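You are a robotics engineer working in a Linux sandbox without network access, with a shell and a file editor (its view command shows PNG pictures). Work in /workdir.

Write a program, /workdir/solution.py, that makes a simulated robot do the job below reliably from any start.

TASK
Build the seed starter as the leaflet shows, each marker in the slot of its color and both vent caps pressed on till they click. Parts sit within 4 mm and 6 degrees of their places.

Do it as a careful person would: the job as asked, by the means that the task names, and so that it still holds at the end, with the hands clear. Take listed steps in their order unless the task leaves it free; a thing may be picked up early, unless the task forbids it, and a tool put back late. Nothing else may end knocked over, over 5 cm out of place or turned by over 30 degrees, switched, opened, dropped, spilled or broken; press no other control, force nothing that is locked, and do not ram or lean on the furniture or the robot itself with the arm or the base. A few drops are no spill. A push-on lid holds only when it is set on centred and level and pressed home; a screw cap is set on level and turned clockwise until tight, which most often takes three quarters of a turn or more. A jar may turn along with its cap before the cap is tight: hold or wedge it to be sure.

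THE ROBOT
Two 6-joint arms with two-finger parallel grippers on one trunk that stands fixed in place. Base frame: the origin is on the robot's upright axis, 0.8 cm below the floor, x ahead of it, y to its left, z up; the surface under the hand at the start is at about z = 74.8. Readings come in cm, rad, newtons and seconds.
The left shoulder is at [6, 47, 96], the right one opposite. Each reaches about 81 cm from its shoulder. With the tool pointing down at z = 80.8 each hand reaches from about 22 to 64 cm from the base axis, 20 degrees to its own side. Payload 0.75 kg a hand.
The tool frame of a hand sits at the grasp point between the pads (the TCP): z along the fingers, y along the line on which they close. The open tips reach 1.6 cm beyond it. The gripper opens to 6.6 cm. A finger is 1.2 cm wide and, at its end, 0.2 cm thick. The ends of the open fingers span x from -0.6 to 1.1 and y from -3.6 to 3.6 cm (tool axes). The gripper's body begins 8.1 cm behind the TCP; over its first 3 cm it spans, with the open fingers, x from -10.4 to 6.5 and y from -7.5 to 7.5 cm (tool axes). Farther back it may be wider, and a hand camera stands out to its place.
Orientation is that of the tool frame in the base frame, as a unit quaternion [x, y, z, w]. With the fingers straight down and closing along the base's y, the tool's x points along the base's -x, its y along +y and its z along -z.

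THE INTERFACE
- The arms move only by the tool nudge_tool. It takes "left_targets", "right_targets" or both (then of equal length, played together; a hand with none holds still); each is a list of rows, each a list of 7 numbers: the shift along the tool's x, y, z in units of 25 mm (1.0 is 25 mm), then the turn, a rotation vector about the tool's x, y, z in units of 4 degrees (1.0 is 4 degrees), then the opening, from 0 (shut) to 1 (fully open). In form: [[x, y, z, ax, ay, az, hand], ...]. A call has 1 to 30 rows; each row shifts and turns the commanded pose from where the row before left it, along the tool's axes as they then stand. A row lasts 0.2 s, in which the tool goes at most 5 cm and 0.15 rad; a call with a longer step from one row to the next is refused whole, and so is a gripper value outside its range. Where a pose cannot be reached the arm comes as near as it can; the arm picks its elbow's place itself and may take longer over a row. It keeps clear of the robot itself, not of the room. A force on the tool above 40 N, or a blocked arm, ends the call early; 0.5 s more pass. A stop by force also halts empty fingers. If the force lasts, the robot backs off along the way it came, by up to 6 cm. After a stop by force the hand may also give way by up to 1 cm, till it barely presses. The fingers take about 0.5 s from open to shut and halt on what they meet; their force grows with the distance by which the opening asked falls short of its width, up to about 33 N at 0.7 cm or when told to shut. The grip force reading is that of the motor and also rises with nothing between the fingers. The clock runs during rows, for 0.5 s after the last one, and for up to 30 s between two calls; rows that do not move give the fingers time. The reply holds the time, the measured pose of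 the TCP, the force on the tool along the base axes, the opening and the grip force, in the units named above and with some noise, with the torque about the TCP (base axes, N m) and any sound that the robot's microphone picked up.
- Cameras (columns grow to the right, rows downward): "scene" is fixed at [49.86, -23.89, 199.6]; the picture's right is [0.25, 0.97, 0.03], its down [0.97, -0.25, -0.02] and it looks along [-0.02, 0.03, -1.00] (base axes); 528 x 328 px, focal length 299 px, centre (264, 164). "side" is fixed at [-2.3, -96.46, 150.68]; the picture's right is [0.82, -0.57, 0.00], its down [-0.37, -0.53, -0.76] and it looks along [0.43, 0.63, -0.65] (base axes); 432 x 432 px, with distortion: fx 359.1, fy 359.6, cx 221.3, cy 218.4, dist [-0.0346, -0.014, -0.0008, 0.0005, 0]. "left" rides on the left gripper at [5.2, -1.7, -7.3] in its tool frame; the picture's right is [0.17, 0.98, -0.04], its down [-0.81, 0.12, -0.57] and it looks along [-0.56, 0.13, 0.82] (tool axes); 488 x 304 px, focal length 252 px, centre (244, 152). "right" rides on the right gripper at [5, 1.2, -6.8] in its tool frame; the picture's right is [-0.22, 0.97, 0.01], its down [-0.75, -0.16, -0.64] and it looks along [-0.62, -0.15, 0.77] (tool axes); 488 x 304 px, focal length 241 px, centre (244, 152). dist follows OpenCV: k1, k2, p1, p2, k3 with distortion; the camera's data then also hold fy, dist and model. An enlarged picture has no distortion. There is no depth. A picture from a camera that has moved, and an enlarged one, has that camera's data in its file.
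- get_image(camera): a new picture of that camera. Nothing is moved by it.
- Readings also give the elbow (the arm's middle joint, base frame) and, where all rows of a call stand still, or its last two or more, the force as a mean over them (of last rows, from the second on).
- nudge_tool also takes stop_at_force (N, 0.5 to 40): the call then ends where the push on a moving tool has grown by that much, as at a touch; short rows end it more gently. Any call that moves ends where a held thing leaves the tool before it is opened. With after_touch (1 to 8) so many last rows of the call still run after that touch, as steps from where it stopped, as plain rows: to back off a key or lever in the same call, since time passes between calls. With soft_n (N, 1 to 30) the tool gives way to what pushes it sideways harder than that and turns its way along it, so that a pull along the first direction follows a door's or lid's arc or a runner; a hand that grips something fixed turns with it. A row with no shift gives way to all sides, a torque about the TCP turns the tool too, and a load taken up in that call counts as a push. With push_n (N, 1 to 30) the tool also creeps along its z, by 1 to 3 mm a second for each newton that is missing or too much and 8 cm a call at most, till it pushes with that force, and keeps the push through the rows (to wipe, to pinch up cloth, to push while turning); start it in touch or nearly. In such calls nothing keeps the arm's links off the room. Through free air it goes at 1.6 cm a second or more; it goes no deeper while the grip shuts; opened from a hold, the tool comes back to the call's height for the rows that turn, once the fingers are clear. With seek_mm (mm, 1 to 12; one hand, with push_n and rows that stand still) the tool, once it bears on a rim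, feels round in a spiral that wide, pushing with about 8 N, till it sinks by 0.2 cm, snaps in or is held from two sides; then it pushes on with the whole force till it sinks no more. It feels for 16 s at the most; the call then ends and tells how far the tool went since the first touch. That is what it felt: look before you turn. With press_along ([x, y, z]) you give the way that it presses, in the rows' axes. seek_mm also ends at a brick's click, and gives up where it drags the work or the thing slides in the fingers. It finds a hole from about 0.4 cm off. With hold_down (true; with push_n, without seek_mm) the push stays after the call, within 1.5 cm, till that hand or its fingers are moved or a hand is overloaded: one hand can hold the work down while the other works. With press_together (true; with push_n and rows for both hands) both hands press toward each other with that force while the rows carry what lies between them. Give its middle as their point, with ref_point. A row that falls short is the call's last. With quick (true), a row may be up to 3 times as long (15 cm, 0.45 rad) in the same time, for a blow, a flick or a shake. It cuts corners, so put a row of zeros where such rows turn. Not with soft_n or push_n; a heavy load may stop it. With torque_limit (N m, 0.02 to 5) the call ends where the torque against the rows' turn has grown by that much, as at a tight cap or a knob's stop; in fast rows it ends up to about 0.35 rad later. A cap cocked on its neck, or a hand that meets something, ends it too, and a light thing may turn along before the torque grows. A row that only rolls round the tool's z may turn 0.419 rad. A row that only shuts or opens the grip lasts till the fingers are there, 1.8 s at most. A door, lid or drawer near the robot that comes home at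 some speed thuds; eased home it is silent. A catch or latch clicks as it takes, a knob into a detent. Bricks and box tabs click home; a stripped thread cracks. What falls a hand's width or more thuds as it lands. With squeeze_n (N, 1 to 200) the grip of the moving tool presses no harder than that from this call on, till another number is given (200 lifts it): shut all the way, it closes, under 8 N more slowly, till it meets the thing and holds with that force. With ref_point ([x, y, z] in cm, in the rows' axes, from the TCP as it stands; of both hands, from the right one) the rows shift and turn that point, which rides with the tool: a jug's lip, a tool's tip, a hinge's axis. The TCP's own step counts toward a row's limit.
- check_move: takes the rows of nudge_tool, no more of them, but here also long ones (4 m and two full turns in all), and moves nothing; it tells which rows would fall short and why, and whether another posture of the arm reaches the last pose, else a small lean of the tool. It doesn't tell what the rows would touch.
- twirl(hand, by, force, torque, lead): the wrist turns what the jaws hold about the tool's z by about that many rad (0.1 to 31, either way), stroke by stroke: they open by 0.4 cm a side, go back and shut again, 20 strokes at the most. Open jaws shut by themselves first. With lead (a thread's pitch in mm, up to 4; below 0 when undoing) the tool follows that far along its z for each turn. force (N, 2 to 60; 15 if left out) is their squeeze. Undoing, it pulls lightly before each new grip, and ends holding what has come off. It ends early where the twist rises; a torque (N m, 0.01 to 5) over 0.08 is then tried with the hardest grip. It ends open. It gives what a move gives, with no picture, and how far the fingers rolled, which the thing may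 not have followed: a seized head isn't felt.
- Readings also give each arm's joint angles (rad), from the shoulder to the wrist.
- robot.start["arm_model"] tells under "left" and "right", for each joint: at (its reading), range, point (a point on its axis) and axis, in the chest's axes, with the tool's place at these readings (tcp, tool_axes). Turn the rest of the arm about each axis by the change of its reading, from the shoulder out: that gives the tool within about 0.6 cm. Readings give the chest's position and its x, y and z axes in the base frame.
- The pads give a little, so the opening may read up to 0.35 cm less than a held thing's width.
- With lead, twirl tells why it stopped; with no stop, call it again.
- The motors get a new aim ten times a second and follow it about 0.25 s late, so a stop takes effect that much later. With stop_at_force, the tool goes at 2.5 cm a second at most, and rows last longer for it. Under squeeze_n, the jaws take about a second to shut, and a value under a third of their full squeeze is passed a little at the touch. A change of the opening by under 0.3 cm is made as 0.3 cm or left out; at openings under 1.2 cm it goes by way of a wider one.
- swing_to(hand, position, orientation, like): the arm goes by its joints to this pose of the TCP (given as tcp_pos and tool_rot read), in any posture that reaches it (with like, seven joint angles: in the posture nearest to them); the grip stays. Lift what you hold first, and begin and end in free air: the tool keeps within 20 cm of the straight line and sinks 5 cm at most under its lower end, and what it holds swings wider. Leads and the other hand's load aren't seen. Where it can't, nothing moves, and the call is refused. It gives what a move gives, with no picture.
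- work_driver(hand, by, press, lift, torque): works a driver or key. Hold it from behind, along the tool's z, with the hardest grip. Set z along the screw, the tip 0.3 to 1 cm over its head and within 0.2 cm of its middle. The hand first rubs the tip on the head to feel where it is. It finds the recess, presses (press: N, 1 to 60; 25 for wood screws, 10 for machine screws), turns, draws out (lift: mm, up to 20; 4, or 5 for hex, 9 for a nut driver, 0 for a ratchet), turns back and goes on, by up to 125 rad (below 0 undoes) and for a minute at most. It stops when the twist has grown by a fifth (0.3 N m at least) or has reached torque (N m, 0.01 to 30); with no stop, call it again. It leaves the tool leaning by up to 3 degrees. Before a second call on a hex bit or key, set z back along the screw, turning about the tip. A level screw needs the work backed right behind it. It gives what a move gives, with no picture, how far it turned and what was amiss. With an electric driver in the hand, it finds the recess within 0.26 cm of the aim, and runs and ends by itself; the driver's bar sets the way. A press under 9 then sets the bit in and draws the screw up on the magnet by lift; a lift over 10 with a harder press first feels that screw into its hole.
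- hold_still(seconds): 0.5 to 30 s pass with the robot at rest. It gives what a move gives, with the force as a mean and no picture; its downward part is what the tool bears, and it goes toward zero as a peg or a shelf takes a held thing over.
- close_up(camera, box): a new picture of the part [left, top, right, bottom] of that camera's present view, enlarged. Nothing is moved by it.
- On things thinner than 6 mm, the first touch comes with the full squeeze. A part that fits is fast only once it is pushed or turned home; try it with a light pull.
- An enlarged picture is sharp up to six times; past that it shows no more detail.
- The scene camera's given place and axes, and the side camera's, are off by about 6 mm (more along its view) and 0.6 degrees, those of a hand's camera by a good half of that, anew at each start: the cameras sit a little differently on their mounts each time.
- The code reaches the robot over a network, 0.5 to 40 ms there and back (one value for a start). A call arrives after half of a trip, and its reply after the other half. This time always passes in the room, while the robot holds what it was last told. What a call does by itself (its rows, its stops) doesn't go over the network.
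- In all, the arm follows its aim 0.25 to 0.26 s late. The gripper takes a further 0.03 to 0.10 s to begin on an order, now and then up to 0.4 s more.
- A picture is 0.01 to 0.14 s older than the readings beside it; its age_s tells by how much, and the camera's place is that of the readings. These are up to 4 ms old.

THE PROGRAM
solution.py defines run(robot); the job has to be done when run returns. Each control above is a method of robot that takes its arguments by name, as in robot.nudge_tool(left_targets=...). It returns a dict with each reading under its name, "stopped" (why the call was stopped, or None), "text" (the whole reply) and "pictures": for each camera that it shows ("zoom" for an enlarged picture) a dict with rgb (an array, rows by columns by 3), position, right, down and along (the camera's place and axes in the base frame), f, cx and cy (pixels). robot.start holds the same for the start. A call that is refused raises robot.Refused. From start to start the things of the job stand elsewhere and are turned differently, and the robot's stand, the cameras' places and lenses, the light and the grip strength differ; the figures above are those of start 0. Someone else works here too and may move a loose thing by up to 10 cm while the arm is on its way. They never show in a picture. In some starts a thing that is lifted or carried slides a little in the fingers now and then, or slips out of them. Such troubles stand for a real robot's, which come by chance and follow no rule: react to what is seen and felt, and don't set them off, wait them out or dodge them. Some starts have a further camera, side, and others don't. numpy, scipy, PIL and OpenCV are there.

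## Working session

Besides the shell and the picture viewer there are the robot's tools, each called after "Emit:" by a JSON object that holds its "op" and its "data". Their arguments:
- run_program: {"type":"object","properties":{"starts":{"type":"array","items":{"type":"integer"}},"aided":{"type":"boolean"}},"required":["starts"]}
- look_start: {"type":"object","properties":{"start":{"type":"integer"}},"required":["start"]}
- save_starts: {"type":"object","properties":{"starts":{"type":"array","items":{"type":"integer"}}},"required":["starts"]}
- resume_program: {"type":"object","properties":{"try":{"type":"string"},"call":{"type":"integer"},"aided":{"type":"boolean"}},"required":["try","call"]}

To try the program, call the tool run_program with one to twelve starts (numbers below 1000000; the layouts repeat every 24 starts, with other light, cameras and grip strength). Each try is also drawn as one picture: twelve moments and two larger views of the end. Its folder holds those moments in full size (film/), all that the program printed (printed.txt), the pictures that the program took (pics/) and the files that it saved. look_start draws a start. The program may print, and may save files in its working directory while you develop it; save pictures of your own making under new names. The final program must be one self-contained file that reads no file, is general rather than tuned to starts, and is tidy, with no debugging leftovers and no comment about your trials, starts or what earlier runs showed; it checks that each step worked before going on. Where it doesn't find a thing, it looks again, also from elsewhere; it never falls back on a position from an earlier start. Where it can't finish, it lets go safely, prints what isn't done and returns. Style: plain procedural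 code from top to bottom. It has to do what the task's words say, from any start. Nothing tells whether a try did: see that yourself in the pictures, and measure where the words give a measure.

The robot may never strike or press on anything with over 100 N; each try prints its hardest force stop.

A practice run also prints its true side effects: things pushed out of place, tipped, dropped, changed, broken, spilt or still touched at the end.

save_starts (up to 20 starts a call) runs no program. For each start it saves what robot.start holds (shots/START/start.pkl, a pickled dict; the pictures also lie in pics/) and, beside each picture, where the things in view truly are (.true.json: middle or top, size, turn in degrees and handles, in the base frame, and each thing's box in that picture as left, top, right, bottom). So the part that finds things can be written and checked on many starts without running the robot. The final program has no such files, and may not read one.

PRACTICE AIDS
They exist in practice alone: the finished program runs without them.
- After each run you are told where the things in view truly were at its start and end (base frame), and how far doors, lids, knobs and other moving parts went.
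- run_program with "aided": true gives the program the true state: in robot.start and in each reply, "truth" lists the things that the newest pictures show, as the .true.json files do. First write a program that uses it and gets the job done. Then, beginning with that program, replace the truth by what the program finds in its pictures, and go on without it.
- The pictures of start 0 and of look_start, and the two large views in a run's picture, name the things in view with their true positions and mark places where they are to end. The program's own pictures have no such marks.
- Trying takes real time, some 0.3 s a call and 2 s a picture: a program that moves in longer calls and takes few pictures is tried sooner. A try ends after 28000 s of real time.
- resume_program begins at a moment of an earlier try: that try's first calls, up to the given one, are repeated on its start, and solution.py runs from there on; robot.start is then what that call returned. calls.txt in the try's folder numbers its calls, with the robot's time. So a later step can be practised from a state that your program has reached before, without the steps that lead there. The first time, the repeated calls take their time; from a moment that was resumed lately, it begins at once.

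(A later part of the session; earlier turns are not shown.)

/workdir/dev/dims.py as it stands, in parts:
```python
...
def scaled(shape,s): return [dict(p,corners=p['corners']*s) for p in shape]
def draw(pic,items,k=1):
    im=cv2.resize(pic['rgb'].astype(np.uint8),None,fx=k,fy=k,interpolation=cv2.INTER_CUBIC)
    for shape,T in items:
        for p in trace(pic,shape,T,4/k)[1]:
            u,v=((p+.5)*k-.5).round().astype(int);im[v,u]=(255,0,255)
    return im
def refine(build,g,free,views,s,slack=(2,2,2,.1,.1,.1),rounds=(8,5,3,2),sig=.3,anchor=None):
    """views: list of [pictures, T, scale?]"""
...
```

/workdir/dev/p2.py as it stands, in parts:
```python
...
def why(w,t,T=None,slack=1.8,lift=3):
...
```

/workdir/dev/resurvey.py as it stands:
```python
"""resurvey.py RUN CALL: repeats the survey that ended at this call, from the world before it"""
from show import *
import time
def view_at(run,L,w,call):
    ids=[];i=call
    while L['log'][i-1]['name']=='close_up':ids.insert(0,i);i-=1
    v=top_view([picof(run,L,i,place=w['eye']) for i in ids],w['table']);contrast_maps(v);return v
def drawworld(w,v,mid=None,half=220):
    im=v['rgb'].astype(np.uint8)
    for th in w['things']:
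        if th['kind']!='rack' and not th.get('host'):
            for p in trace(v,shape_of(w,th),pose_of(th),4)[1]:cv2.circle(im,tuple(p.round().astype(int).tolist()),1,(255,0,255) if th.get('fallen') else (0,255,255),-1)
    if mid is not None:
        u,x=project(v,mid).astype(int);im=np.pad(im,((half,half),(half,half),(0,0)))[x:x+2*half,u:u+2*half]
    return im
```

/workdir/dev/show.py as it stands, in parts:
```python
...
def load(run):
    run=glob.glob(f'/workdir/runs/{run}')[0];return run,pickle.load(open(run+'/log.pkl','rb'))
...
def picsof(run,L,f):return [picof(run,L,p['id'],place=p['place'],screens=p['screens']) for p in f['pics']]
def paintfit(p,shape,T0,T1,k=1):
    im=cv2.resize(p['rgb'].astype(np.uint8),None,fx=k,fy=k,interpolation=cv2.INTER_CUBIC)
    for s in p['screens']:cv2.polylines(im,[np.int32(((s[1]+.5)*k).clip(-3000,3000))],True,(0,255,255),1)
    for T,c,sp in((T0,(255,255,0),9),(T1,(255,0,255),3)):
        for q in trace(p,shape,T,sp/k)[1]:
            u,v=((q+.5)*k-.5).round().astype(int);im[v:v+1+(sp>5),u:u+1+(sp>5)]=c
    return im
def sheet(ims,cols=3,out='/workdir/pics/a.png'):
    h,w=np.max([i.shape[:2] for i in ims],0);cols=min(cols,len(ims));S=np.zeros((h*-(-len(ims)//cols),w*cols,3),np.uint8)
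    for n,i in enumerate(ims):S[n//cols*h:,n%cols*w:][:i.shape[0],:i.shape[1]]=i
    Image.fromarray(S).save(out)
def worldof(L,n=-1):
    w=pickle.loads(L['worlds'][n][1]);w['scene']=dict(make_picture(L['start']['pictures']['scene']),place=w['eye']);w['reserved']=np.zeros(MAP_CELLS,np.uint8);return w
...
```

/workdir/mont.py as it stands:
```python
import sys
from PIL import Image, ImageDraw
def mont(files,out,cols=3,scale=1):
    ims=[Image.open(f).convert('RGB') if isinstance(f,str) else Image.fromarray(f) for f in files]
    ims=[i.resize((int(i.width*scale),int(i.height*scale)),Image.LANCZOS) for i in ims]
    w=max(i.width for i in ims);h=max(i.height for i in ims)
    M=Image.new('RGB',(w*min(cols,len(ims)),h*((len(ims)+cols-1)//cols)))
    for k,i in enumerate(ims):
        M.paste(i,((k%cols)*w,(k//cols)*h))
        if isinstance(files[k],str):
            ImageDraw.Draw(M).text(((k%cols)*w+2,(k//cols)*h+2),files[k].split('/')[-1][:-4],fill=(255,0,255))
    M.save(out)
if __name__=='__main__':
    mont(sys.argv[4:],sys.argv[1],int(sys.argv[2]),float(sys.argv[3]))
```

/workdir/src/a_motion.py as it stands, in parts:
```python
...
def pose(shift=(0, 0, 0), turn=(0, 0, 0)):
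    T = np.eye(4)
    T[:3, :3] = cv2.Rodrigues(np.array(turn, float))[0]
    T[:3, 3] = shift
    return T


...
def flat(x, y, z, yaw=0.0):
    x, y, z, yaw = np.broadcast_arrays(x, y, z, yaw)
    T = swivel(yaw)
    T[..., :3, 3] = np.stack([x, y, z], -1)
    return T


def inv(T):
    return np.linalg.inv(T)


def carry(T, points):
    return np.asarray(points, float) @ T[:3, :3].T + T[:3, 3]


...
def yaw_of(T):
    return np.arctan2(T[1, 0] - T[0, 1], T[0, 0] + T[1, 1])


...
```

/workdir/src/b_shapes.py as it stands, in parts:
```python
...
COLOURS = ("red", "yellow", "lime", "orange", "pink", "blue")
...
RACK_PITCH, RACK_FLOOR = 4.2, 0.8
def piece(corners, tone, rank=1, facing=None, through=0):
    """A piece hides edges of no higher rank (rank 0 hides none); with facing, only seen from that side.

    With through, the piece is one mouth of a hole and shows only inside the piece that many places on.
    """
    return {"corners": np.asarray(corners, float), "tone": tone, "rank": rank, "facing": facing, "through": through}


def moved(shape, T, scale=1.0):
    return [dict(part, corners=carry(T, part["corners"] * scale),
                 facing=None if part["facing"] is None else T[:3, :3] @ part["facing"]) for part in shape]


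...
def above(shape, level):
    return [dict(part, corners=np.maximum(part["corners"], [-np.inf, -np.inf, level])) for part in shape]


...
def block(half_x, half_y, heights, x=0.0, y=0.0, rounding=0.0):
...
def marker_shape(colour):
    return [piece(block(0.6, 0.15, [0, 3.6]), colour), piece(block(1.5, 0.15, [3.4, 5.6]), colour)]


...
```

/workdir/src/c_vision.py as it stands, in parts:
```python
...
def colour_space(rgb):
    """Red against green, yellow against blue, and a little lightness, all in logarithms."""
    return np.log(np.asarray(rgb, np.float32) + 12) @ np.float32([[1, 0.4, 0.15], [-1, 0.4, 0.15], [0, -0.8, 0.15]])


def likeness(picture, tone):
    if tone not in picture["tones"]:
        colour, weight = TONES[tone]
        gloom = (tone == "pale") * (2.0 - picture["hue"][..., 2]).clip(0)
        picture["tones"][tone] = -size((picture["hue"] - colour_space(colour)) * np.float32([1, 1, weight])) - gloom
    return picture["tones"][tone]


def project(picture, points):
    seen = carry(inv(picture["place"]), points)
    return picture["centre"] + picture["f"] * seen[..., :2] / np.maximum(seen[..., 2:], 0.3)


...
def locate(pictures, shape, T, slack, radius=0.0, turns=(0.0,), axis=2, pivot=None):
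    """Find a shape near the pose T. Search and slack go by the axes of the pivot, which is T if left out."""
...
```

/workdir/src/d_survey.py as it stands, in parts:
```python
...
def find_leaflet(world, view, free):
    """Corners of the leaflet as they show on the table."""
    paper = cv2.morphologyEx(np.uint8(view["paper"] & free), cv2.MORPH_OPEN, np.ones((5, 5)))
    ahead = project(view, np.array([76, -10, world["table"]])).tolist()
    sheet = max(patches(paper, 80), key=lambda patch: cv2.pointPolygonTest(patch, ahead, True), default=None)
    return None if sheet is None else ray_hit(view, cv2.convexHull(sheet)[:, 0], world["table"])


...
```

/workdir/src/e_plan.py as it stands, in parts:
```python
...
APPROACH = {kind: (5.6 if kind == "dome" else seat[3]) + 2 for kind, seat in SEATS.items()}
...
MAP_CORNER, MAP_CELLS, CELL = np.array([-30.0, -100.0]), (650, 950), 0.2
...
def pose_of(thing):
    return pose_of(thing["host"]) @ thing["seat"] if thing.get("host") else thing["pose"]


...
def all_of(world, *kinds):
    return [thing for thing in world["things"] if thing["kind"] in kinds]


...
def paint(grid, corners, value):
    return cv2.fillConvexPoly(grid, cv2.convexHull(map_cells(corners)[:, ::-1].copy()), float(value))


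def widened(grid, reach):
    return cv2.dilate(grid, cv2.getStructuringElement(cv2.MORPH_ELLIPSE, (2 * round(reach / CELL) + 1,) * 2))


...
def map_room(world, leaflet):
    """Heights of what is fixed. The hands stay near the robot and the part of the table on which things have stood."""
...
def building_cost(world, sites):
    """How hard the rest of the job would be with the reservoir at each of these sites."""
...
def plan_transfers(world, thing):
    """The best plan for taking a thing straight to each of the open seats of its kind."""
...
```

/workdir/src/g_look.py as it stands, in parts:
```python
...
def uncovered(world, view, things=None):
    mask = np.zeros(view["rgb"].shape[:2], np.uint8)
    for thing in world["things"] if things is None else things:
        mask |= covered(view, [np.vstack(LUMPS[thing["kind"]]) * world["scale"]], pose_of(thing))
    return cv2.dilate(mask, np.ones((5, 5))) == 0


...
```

View /workdir/pics/a.png

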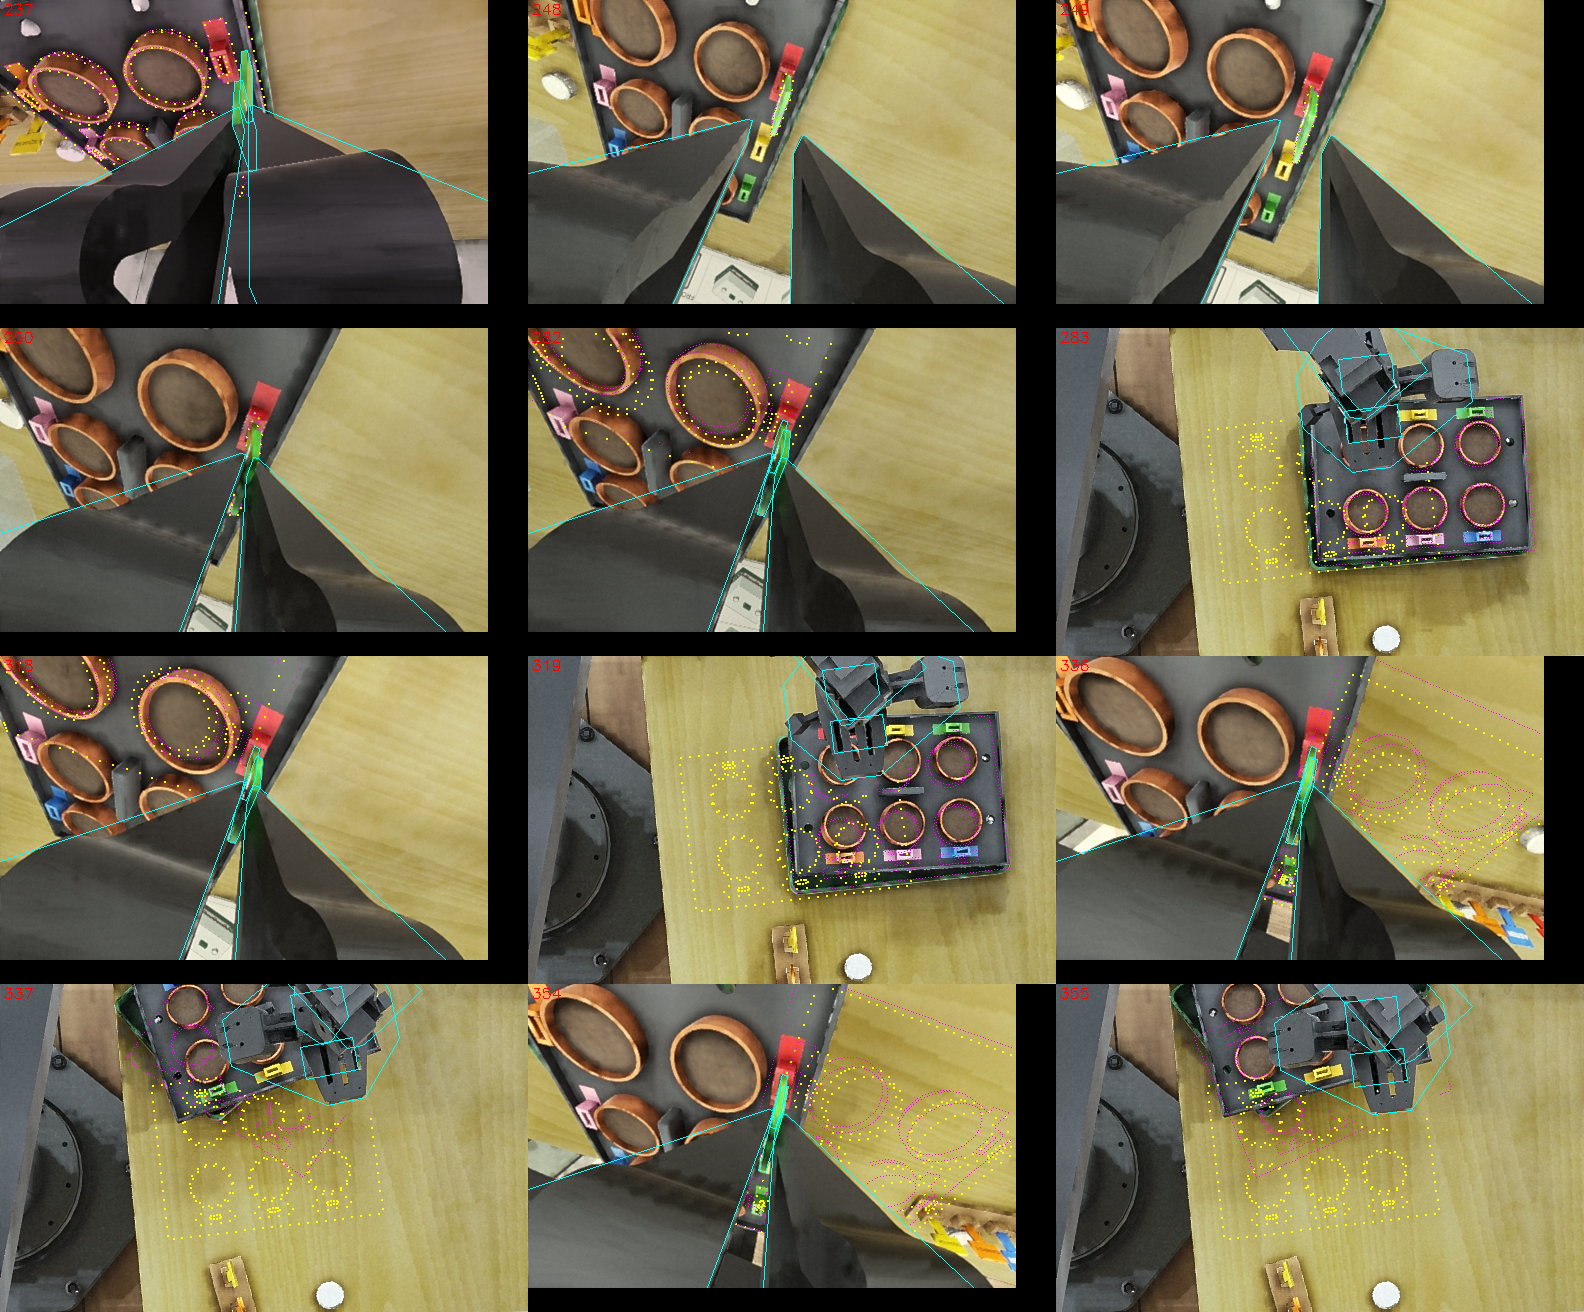

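```bash
cd /workdir && cat dev/p1.py dev/p2.py dev/dims.py | head -130
```

```text
from p2 import *
import time,dims
def flow(w):
    txt=[]
    def carry_out(w,q):
        t=q['thing'];k=t['kind'];a=q['arm']['side'][0].upper()+'%d'%round((np.pi-tilt_of(q['grip']))/.125)
        if 'way' in q:
            txt.append('%s%s>%s'%(k[:3],a,np.r_[q['way'][-1][:2,3],np.degrees(yaw_of(inv(t['pose'])@q['way'][-1]))].round().astype(int).tolist()));t['pose']=q['way'][-1]
        elif 'number' in q and suits(t,q['number']):
            txt.append(a+'x'*int(k[0]=='d' and q['width']>3)+'!'*int(q['cost']>4));t.update(host=host_for(w,k),seat=seat_poses(w,k)[q['number']],number=q['number'])
        else: txt.append(k[0]+a+'~'+'_'*int(tilt_of(q['place'])>.5));t['pose']=q['place']
        for b in w['arms']:b['parked']=b is not q['arm']
        return True
    n=[0]
    def survey(w):
        n[0]+=1
        if n[0]>1:raise StopIteration
    dims.carry_out=carry_out;dims.survey=survey
    for kind in SEATS:
        txt.append(' '+kind[:2]+':');n[0]=0
        try:fill_seats(w,kind)
        except StopIteration:txt.append('FAIL');break
    return ''.join(txt).replace(', ',',')
if __name__=='__main__':
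  for s in map(int,sys.argv[1:]):
    t0=time.time();print(s%24,flow(W(s)),'%.0fs'%(time.time()-t0),flush=True)
from dims import *
class R:pass
def W(s):
    w,items,L=pickle.load(open(f'/workdir/dev/sv{s}.pkl','rb'));r=R();r.start=pickle.load(open(f'/workdir/shots/{s%24}/start.pkl','rb'))
    w.update(things=items,arms=[make_arm(r,h) for h in('left','right')],corners=np.zeros((0,3)),leaflet=L,decoys=[]);map_room(w,L);w['corners']=footprint(w);w['top']=widened(paint(np.zeros(MAP_CELLS,np.uint8),w['corners'],1),.6);return w
def why(w,t,T=None,slack=1.8,lift=3):
    maps=height_maps(w,t);T=pose_of(t) if T is None else T
    for a in w['arms']:
        o=[]
        for g in grips_for(w,t):
            P=T@g['poses'];c=np.stack([strain(a,P),strain(a,P@HOVER),strain(a,raised(P,lift))],1);k=c.clip(0,50).sum(1).argmin()
            if np.isfinite(c[k]).any():
                pts=carry(P[k],HAND_BODY);h=pts[:,2]-map_value(maps[2],pts)
                o.append('%d:%s f%.1f b%.1f%s'%(round((np.pi-tilt_of(g['poses'][0]))*8),c[k].round(1).tolist(),headroom(maps[0],P[k],finger_points(g['width']+slack)),h.min(),HAND_BODY[h.argmin()].tolist() if h.min()<.5 else ''))
        print('  ',a['side'],' | '.join(o[-7:]).replace(', ',','))
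import os;os.environ['OMP_NUM_THREADS']=os.environ['OPENBLAS_NUM_THREADS']='1'
import sys,glob,json,pickle;sys.path[:0]=['/workdir/dev','/workdir']
for _f in sorted(glob.glob('/workdir/src/[a-y]_*.py')): exec(compile(open(_f).read(),_f,'exec'))
from PIL import Image
from mont import mont
np.set_printoptions(precision=3,suppress=True,linewidth=170)
def loadpic(f):
    d=json.load(open(f[:-3]+'json'));d['rgb']=np.array(Image.open(f).convert('RGB'));return make_picture(d)
def scaled(shape,s): return [dict(p,corners=p['corners']*s) for p in shape]
def draw(pic,items,k=1):
    im=cv2.resize(pic['rgb'].astype(np.uint8),None,fx=k,fy=k,interpolation=cv2.INTER_CUBIC)
    for shape,T in items:
        for p in trace(pic,shape,T,4/k)[1]:
            u,v=((p+.5)*k-.5).round().astype(int);im[v,u]=(255,0,255)
    return im
def refine(build,g,free,views,s,slack=(2,2,2,.1,.1,.1),rounds=(8,5,3,2),sig=.3,anchor=None):
    """views: list of [pictures, T, scale?]"""
    g=dict(g);g0=np.array([g[k] for k in free])
    for reach in rounds:
        obs=[]
        for v in views:
            sv=v[2] if len(v)>2 else s
            shape=scaled(build(g),sv);r=fit(v[0],shape,v[1],slack,(reach,),guess=anchor);v[1]=r['pose'];o=[]
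            for pic in v[0]:
                P,px,n,pc=trace(pic,shape,v[1])
                if not len(P):continue
                gap,fall=find_edges(pic,shape,px,n,pc,reach+1);ok=fall>.07;e=px+gap[:,None]*n
                o+=[(pic,i,e[ok&(pc==i)]) for i in set(pc[ok])]
            obs.append(o)
        def res(v,o,gg,d):
            shape=scaled(build(gg),v[2] if len(v)>2 else s) if not isinstance(gg,list) else gg
            return np.concatenate([outside(silhouette(pic,v[1]@pose(d[:3],d[3:]),shape[i]['corners']),e) for pic,i,e in o])
        Js=[]
        for v,o in zip(views,obs):
            sh=scaled(build(g),v[2] if len(v)>2 else s)
            r0=res(v,o,sh,np.zeros(6))
            Js.append((r0,np.array([(res(v,o,dict(g,**{k:g[k]+.003}),np.zeros(6))-r0)/.003 for k in free]).T,np.array([(res(v,o,sh,1e-3*e)-r0)/1e-3 for e in np.eye(6)]).T))
        n=len(free);N=n+6*len(views);x=np.zeros(N)
        for it in range(6):
            A=np.diag(np.r_[np.full(n,sig**-2),np.tile(np.array(slack,float)**-2,len(views))]);b=np.zeros(N);b[:n]=(g0-[g[k] for k in free])/sig**2;allr=[]
            if anchor is not None:b[n:]=np.concatenate([twist(inv(v[1])@anchor)/np.array(slack)**2 for v in views])
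            for j,(r0,Jg,Jp) in enumerate(Js):
                ix=np.r_[:n,n+6*j:n+6*j+6];J=np.c_[Jg,Jp];r=r0+J@x[ix];w=1/(1+(r/max(.6,reach/2))**2);allr.append(r)
                A[np.ix_(ix,ix)]+=J.T@(J*w[:,None]);b[ix]-=J.T@(w*r0)
            x=np.linalg.solve(A,b)
        for k,d in zip(free,x):g[k]+=d
        for j,v in enumerate(views):v[1]=v[1]@pose(x[n+6*j:][:3],x[n+6*j:][3:6])
    sd=np.sqrt(np.diag(np.linalg.inv(A)))
    print(' '.join('%s=%.3f(%.0f)'%(k,g[k],1000*e) for k,e in zip(free,sd)),'| med',np.round([np.median(abs(r)) for r in allr],2)[:12])
    return g
def P(n,run='012_start0'): return loadpic(glob.glob(f'/workdir/runs/{run}/pics/{n:03d}_*.png')[0])
```

View /workdir/runs/032_start4/film.png

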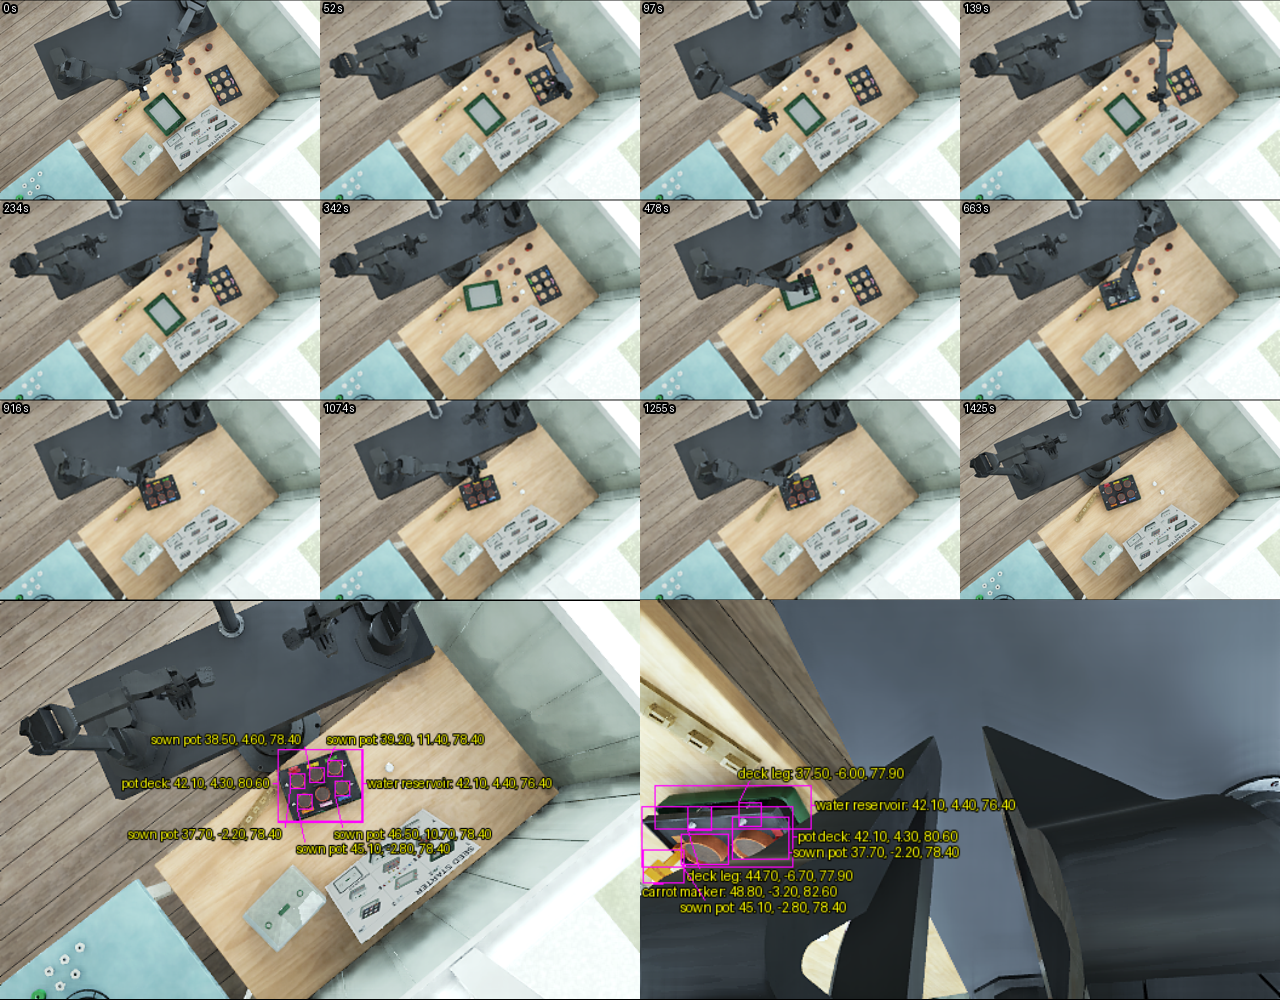

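```bash
cd /workdir/dev && cat > replan.py <<'E'
from resurvey import *
from p2 import why
import dims
def state(name,call):
    run,L=load(name.replace('_','_start'))
    ns=[k for k,(n,_) in enumerate(L['worlds']) if n==call];w=worldof(L,ns[0])
    c=call
    while not(L['log'][c-1]['name']=='close_up' and L['log'][c-3]['name']=='close_up' and L['log'][c-2]['name']=='close_up'):c-=1
    v=view_at(run,L,w,c)
    w['leaflet']=find_leaflet(w,v,v['table']&uncovered(w,v));map_room(w,w['leaflet'])
    w['top']=widened(paint(np.zeros(MAP_CELLS,np.uint8),w['corners'],1),.6)
    return w,v
E
python3 - <<'E'
from replan import *
w,v=state('032_4',833)
d=all_of(w,'dome')[0];print(d['pose'][:3,3],np.degrees(yaw_of(d['pose'])),w['table'])
p=plan_transfers(w,d)[0];print(p['cost'])
why(w,d);why(w,d,p['place'],.8,APPROACH['dome'])
print(building_cost(w,np.array([all_of(w,'reservoir')[0]['pose']])))
w,v=state('032_5',502)
print(pose_of(all_of(w,'deck')[0])[:3,3],np.degrees(yaw_of(pose_of(all_of(w,'deck')[0]))))
m=[t for t in all_of(w,'marker')][0]
print([round(p['cost'],1) for p in plan_transfers(w,m)])
E
grep -A6 "PICK reservoir" ../runs/032_start4/trace.txt | cut -c1-120
```

```text
[ 76.312 -24.006  74.753] -69.48241425457556 74.84666949655183
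inf
   left 
   right 5:[inf,1.0,inf] f7.3 b10.9 | 6:[inf,0.0,inf] f7.3 b9.7
   left 0:[0.1,0.2,0.4] f5.5 b10.4 | 1:[0.0,0.0,0.1] f5.4 b9.6 | 2:[0.0,0.0,0.0] f5.4 b8.7 | 3:[0.1,0.1,0.1] f5.3 b7.7 | 4:[0.2,0.2,0.2] f5.3 b6.6 | 5:[0.3,0.3,0.3] f5.3 b6.5 | 6:[0.4,0.5,0.5] f5.3 b5.8
   right 5:[0.2,0.2,0.2] f5.6 b8.9 | 6:[0.3,0.3,0.3] f5.6 b8.0 | 5:[0.7,0.6,inf] f5.3 b6.2 | 4:[0.9,0.8,inf] f5.3 b6.9 | 4:[1.2,1.2,inf] f5.3 b6.6 | 5:[0.8,0.7,inf] f5.3 b6.5 | 6:[0.8,0.8,1.1] f5.3 b5.8
[5.518]
[43.11   2.337 78.565] 16.49355564854921
[np.float64(0.6), np.float64(2.0), np.float64(inf), np.float64(0.1), np.float64(0.1), np.float64(0.6)]
159 PICK reservoir left [58. 1.] lean 0.13 w 0.60 to None
161     fit#64 spot 0.80 189 [-0.03 -0.14 0.17] [-0.1 -0.4 0.]
163     fit#65 spot 0.81 130 [0.05 -0.14 0.05] [-0.2 0.1 0.1]
165  picked width 0.36
167    slid [-0.24 0.53 0.53 0.01 0. -0.01] [-3. 10. 2.]
184 SURVEY 22 reservoir(47,6)
184  slide ok
184 PICK reservoir right [47. 6.] lean 0.13 w 0.60 to None
186     fit#66 spot 0.85 258 [-0.1 -0. 0.17] [-0.1 -0.1 -0.1]
188     fit#67 spot 0.80 148 [-0.08 -0.03 0.06] [0.1 -0.2 -0.]
192  picked width 0.36
193    slid [0.07 0.11 0.29 -0. 0. -0.01] [6. 10. 0.]
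210 SURVEY 22
210  slide ok
```

```bash
cd /workdir && W=150 ./t 032_11 "PICK deck" 7;  W=150 ./t 032_11 "PICK orange" 24; python3 - <<'E'
import pickle,numpy as np
np.set_printoptions(precision=2,suppress=True,linewidth=200)
L=pickle.load(open('/workdir/runs/032_start11/log.pkl','rb'))
for i in range(499,508):
    c=L['log'][i]; r=c['r']
    if c['name']=='nudge_tool': print(i+1,len(c['kw'].get('right_targets',[])),r['right_tcp_pos'],r['right_width'],r['right_force'],r['right_joint angles'])
E
```

```text
204 PICK deck left [53 35] lean .13 w .76 to 0
206 fit#83 spot .19 82 [-1.13 -1.83 -.16] [0 -.1 -.2]
206 PICK FAILED width 2.50
217 SURVEY 22 deck(56,39)
219 fit#84 spot_host .95 168 [.05 -.08 .08] [0 .2 .1]
219 PICK deck left [56 39] lean .13 w .76 to 0
221 fit#85 spot .98 427 [.07 .22 .05] [.3 -.2 0]
497 PICK orange right [39 -35] lean .13 w .29 to 3
499 fit#342 spot .78 14 [.05 1.94 -.01] [.9 0 1.7]
501 fit#343 spot .70 16 [0 .22 -.03] [-4.4 .1 .8]
504 TEXT stop 5 (right hand): the force on the tool passed its limit at 40 N (the readings are from after the stop); the commanded pose is now the m
508 PICK FAILED width 1.20
519 SURVEY 22
519 PICK orange right [37 -36] lean .13 w .29 to 3
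521 fit#344 spot .79 19 [.84 -.24 -.02] [2.3 .4 -.4]
523 fit#345 spot .43 13 [-.67 .04 0] [2.8 -2.2 3.7]
523 PICK FAILED width 2.11
534 SURVEY 22 rack(38,-25) orange(40,-35)
534 PICK orange right [40 -35] lean .38 w .29 to 3
536 fit#346 spot .43 12 [.54 -.44 0] [-.1 .3 .8]
536 PICK FAILED width 2.11
547 SURVEY 22 orange(40,-35)
547 PICK orange right [40 -35] lean .13 w .29 to 3
549 fit#347 spot .58 15 [.11 -.21 -.02] [1.1 -1 .6]
551 fit#348 spot .81 26 [.18 .33 .01] [5.5 .1 -.5]
553 picked width .17
555 fit#349 load .83 19 [-.06 .01 -.01] [-.3 1.4 -.3]
558 fit#365 load .99 67 [.01 0 -.02] [0 -.1 -.4]
558 fit#381 spot_host .69 279 [.05 .05 -.09] [.2 -.1 .4]
558 fit#382 hand .86 91 [.09 .04 .03] [0 0 -.1]
564 pecks 3 bite [.04 .04 -.58] [-4 -6 0]
500 6 [37.56, -35.79, 81.77] 2.06 [1.7, -0.7, 4.0] [0.272, 0.243, 0.0, 2.155, 0.171, 0.744, -1.63]
502 5 [38.54, -35.6, 81.59] 2.11 [4.2, -3.1, 24.6] [0.274, 0.215, 0.0, 2.22, 0.197, 0.579, -1.674]
503 5 [38.52, -35.58, 81.58] 2.16 [2.7, -2.8, 33.0] [0.276, 0.213, 0.0, 2.22, 0.197, 0.579, -1.681]
504 5 [38.54, -35.59, 81.6] 2.06 [-1.9, -0.7, 3.2] [0.276, 0.213, 0.0, 2.22, 0.19, 0.578, -1.674]
505 4 [38.58, -35.59, 81.77] 0.0 [-1.5, -1.9, 1.7] [0.276, 0.209, 0.0, 2.218, 0.19, 0.583, -1.672]
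506 2 [38.53, -35.56, 81.8] 0.0 [0.0, 0.1, 0.9] [0.276, 0.209, 0.0, 2.218, 0.192, 0.586, -1.674]
507 4 [38.68, -35.57, 81.8] 1.2 [2.3, -0.9, 0.4] [0.276, 0.209, 0.0, 2.218, 0.19, 0.579, -1.676]
508 6 [37.95, -36.32, 85.9] 1.2 [-1.4, 0.1, -4.6] [0.258, 0.086, 0.0, 2.206, 0.166, 0.724, -1.662]
```

```bash
cd /workdir && python3 dev/show.py 032_11 342 343 344 345 346 347; grep -h -A3 "PICK \(red\|lime\|yellow\|pink\|blue\|orange\)" runs/03[12]*/trace.txt | grep " spot " | awk '{print $4}' | sort -n | tr '\n' ' '
```

```text
0.24 0.36 0.43 0.43 0.46 0.46 0.50 0.50 0.53 0.54 0.54 0.54 0.54 0.55 0.55 0.55 0.56 0.56 0.57 0.57 0.58 0.58 0.59 0.61 0.61 0.61 0.62 0.62 0.62 0.63 0.63 0.63 0.63 0.64 0.65 0.65 0.65 0.65 0.65 0.66 0.66 0.67 0.67 0.67 0.69 0.70 0.70 0.71 0.72 0.72 0.73 0.73 0.74 0.74 0.74 0.75 0.78 0.78 0.78 0.79 0.80 0.81 0.81 0.81 0.82 0.82 0.83 0.83 0.84 0.85 0.85 0.86 0.86 0.86 0.86 0.87 0.87 0.87 0.88 0.88 0.88 0.88 0.88 0.88 0.88 0.88 0.88 0.89 0.89 0.89 0.89 0.90 0.90 0.90 0.90 0.90 0.91 0.91 0.91 0.92 0.92 0.92 0.92 0.92 0.92 0.93 0.93 0.94 0.94 0.94 0.94 0.94 0.95 0.95 0.95 0.95 0.96 0.96 0.96 0.96 0.96 0.97 0.97 0.97 0.97 0.97 0.97 1.00 1.00 1.00 1.00 1.00 1.00 
```

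View /workdir/pics/a.png

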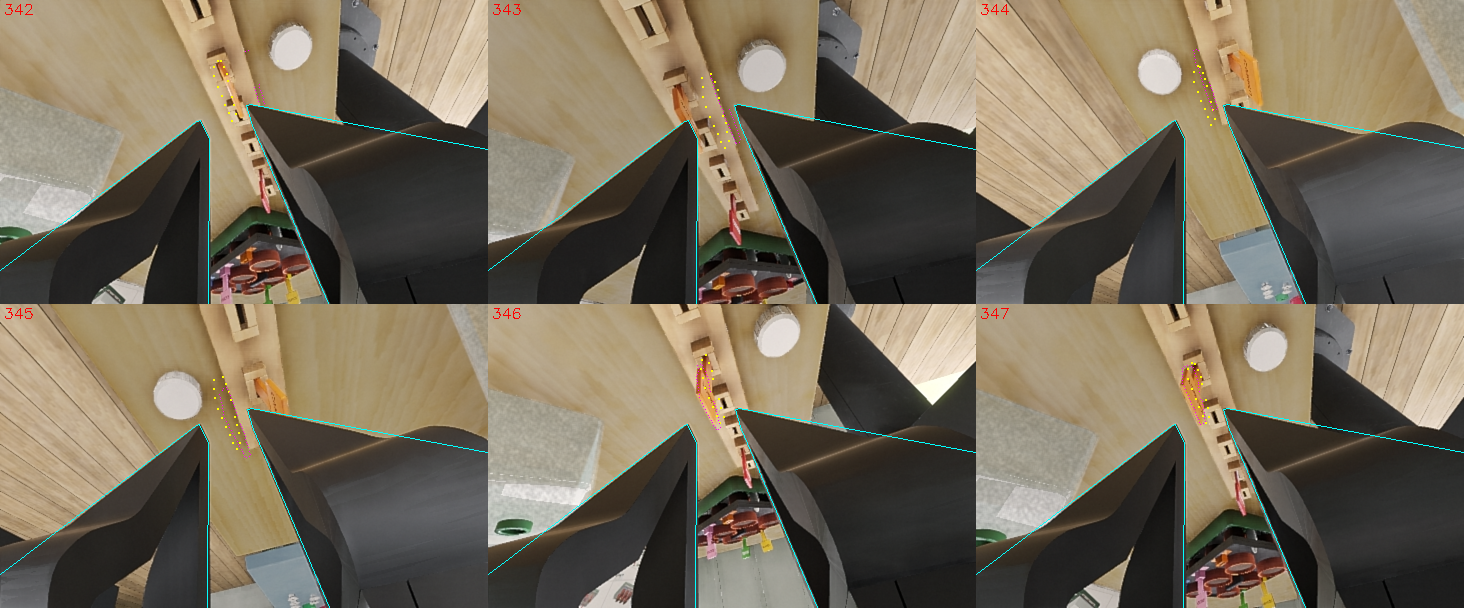

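```bash
cd /workdir/dev && cat > mspot.py <<'E'
from show import *
def cases(runs,who='spot',test=lambda f:f['shape'][0]['tone'] in COLOURS):
    for run in sorted(glob.glob('/workdir/runs/'+runs)):
        if not os.path.exists(run+'/log.pkl'):continue
        run,L=load(os.path.basename(run))
        for k,f in enumerate(L['fits']):
            if f['who']==who and test(f):yield run,L,k,f
def crop(p,f,T1,label,half=50,k=2):
    im=paintfit(p,f['shape'],f['T'],T1,k);u,v=(project(p,carry(T1,np.vstack([q['corners'] for q in f['shape']]).mean(0)))*k).astype(int).clip(0,[900,600]);h=half*k
    im=np.pad(im,((h,h),(h,h),(0,0)))[v:v+2*h,u+h//3:u+2*h-h//3].copy()
    return cv2.putText(im,label,(1,12),0,.4,(0,0,255),1)
if __name__=='__main__':
    C=[(f['r']['share'],run[-12:].replace('_start','_')[-6:]+'#%d'%k,picsof(run,L,f)[0],f) for run,L,k,f in cases('03[12]*')]
    for c in C:
        for key in('hue','tones'):c[2].pop(key)
        c[2]['rgb']=c[2]['rgb'].astype(np.uint8)
    pickle.dump(C,open('/tmp/mspot.pkl','wb'))
    C.sort(key=lambda c:c[0]);sheet([crop(p,f,f['r']['pose'],n+' %.2f'%s) for s,n,p,f in C[:27]],9)
E
python3 mspot.py
```

```text
(no output)
```

View /workdir/pics/a.png

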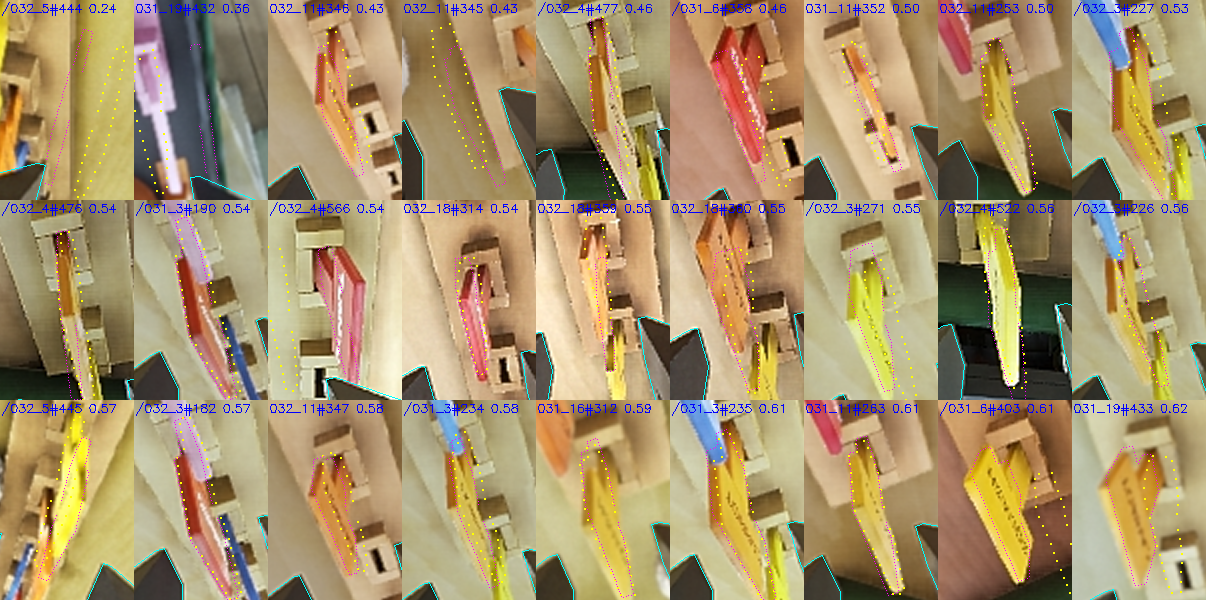

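```bash
cd /workdir/dev && cat > rack.py <<'E'
from mspot import *
def collect():
    out=[]
    for run,L,k,f in cases('03[12]*'):
        n=[j for j,(c,_) in enumerate(L['worlds']) if c<f['at']][-1];w=pickle.loads(L['worlds'][n][1]);col=f['shape'][0]['tone']
        if col not in w['racked']:continue
        R=all_of(w,'rack')[0]['pose'];hs={t['colour']:int(round((inv(R)@t['pose'])[0,3]/w['scale']/RACK_PITCH+2.5)) for t in all_of(w,'marker') if t['colour'] in w['racked']}
        p=picsof(run,L,f)[0]
        for key in('hue','tones'):p.pop(key)
        p['rgb']=p['rgb'].astype(np.uint8)
        out.append(dict(name=os.path.basename(run).replace('_start','_')+'#%d'%k,p=p,f=f,R=R,hs=hs,col=col,scale=w['scale'],first=f['a'][1]>1))
    pickle.dump(out,open('/tmp/rack.pkl','wb'))
def live(p):
    rgb=np.float32(p['rgb']);hue=colour_space(cv2.GaussianBlur(rgb,(0,0),.7));return dict(p,rgb=rgb,hue=hue,tones={'any':hue})
G=dict(bx=12.8,by=2.2,bz=.8,hx=1.05,hy=.65,hz=2.3,sx=.7,sy=.25,pitch=4.2,fl=.8)
def build(g,hs):
    sh=[piece(block(g['bx'],g['by'],[0,g['bz']]),'any',0)];own={h:c for c,h in hs.items()}
    for h in range(6):
        x=(h-2.5)*g['pitch']
        sh+=[piece(block(g['hx'],g['hy'],[g['bz'],g['hz']],x),'any')]
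        sh+=[dict(q,rank=2) for q in above(moved(marker_shape(own[h]),flat(x,0,g['fl'])),g['hz'])] if h in own else [piece(block(g['sx'],g['sy'],[g['hz']],x),'dark',2)]
    return sh
if __name__=='__main__':
    collect();C=pickle.load(open('/tmp/rack.pkl','rb'));ims=[]
    for c in [c for c in C if c['first'] and len(c['hs'])<3][::4][:6]:
        p=live(c['p']);sh=scaled(build(G,c['hs']),c['scale'])
        r=locate([p],sh,c['R'],(2,2,.15,.01,.01,.08),2,pivot=pose(c['f']['T'][:3,3]));print(c['name'],r['share'],r['count'])
        ims.append(paintfit(p,sh,r['pose'],r['pose'],2)[:500,250:750] if 0 else draw(p,[(sh,r['pose'])],2)[:450,270:720])
    sheet(ims,3)
E
python3 rack.py
```

```text
031_11#352 0.5355450236966824 113
031_19#377 0.3851851851851852 52
031_6#358 0.5294117647058824 99
032_11#346 0.38596491228070173 66
032_18#480 0.45689655172413796 53
032_4#566 0.19230769230769232 35
```

View /workdir/pics/a.png

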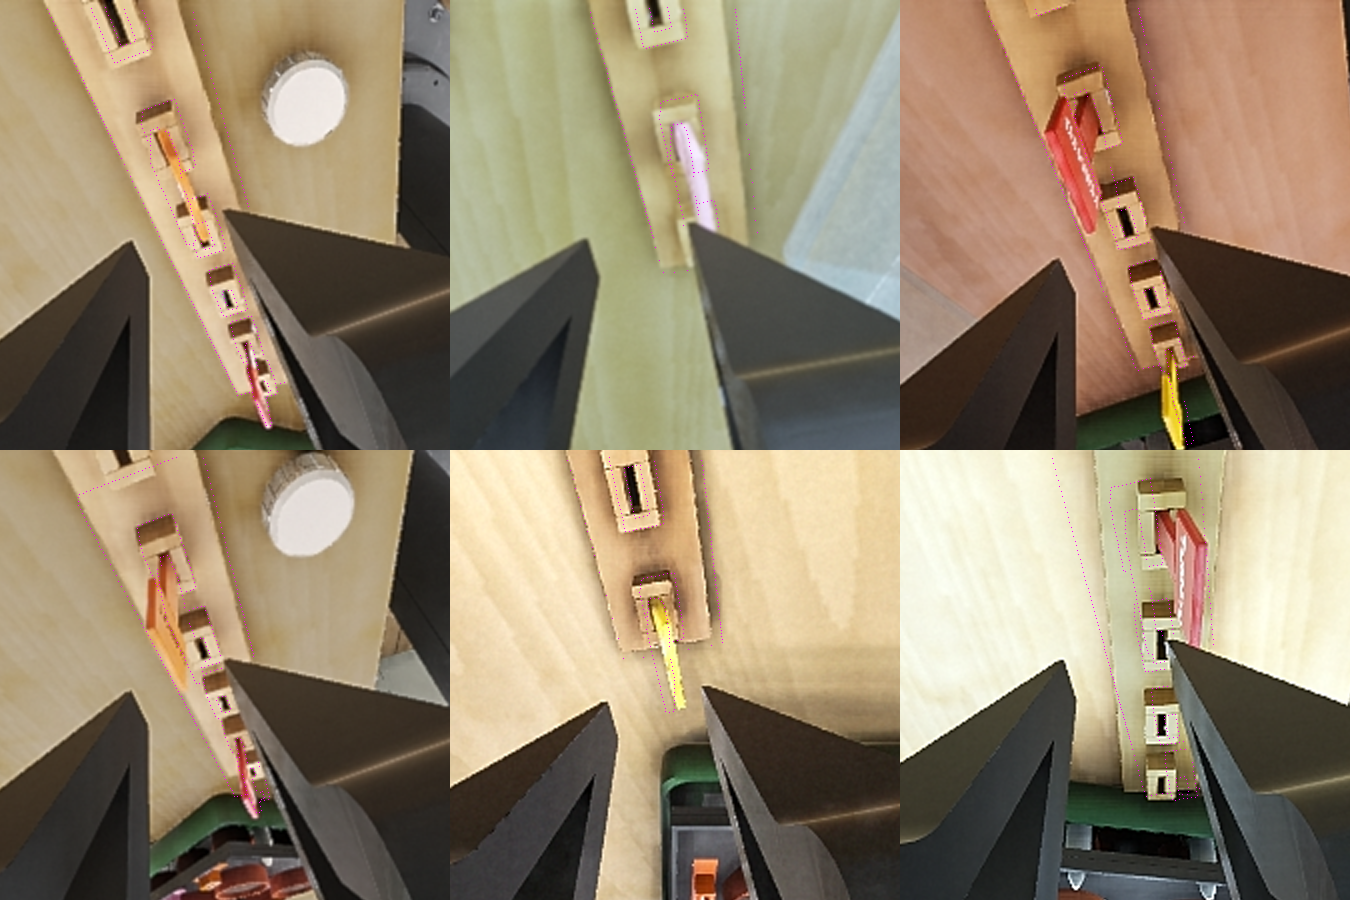

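```bash
cd /workdir/dev && python3 - <<'E'
from rack import *
C=pickle.load(open('/tmp/rack.pkl','rb'))
g=dict(G,by=2.0,sx=.66,sy=.2,hx=1.0,hy=.6)
sel=[c for c in C if len(c['hs'])<4 and c['f']['r']['share']>.7 and '_5#' not in c['name']][::2][:24]
for it in range(2):
  res=[]
  for c in sel:
    p=live(c['p']);sh=scaled(build(g,c['hs']),c['scale'])
    R=pose((c['f']['r']['pose']-c['R']@flat((c['hs'][c['col']]-2.5)*4.2*c['scale'],0,.8*c['scale']))[:3,3]*[1,1,0])@c['R']
    r=locate([p],sh,R,(2,2,.3,.02,.02,.08),.6,np.arange(-.08,.09,.02),pivot=pose(c['f']['T'][:3,3]))
    if r['share']>.45:
        import io,contextlib
        with contextlib.redirect_stdout(io.StringIO()):
            q=refine(lambda g:build(g,c['hs']),g,list(g),[[[p],r['pose']]],c['scale'],slack=(1,1,.1,.02,.02,.05),rounds=(5,3,2),sig=.2)
        res.append([q[k] for k in g]+[r['share']])
  res=np.array(res);print(len(res),dict(zip(list(g)+['share'],zip(np.median(res,0).round(2).tolist(),res.std(0).round(2).tolist()))));g=dict(zip(g,np.median(res,0)))
E
```

```text
10 {'bx': (12.76, 0.08), 'by': (1.99, 0.03), 'bz': (0.88, 0.18), 'hx': (1.11, 0.12), 'hy': (0.66, 0.09), 'hz': (2.21, 0.22), 'sx': (0.67, 0.11), 'sy': (0.18, 0.02), 'pitch': (4.25, 0.13), 'fl': (0.83, 0.13), 'share': (0.63, 0.05)}
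12 {'bx': (12.74, 0.1), 'by': (1.97, 0.03), 'bz': (0.94, 0.17), 'hx': (1.13, 0.09), 'hy': (0.67, 0.14), 'hz': (2.13, 0.17), 'sx': (0.65, 0.04), 'sy': (0.18, 0.02), 'pitch': (4.27, 0.1), 'fl': (0.85, 0.15), 'share': (0.66, 0.08)}
```

```bash
cd /workdir/dev && python3 - <<'E'
from rack import *
C=pickle.load(open('/tmp/rack.pkl','rb'))
C=[c for c in C if c['first']]
sel=[c for c in C if c['col']=='orange'][:8]+sorted([c for c in C if c['col']!='orange'],key=lambda c:c['f']['r']['share'])[1:7]+[c for c in C if c['col']=='pink'][:2]
ims=[]
for c in sel:
    p=live(c['p']);lk=likeness(p,c['col']);lo,hi=np.percentile(lk[:130],50),lk.max()
    a=np.uint8((lk-lo).clip(0)/(hi-lo)*255)
    ims+=[np.hstack([c['p']['rgb'][:220,185:305],np.dstack([a]*3)[:220,185:305]])]
sheet(ims,6)
E
```

```text
(no output)
```

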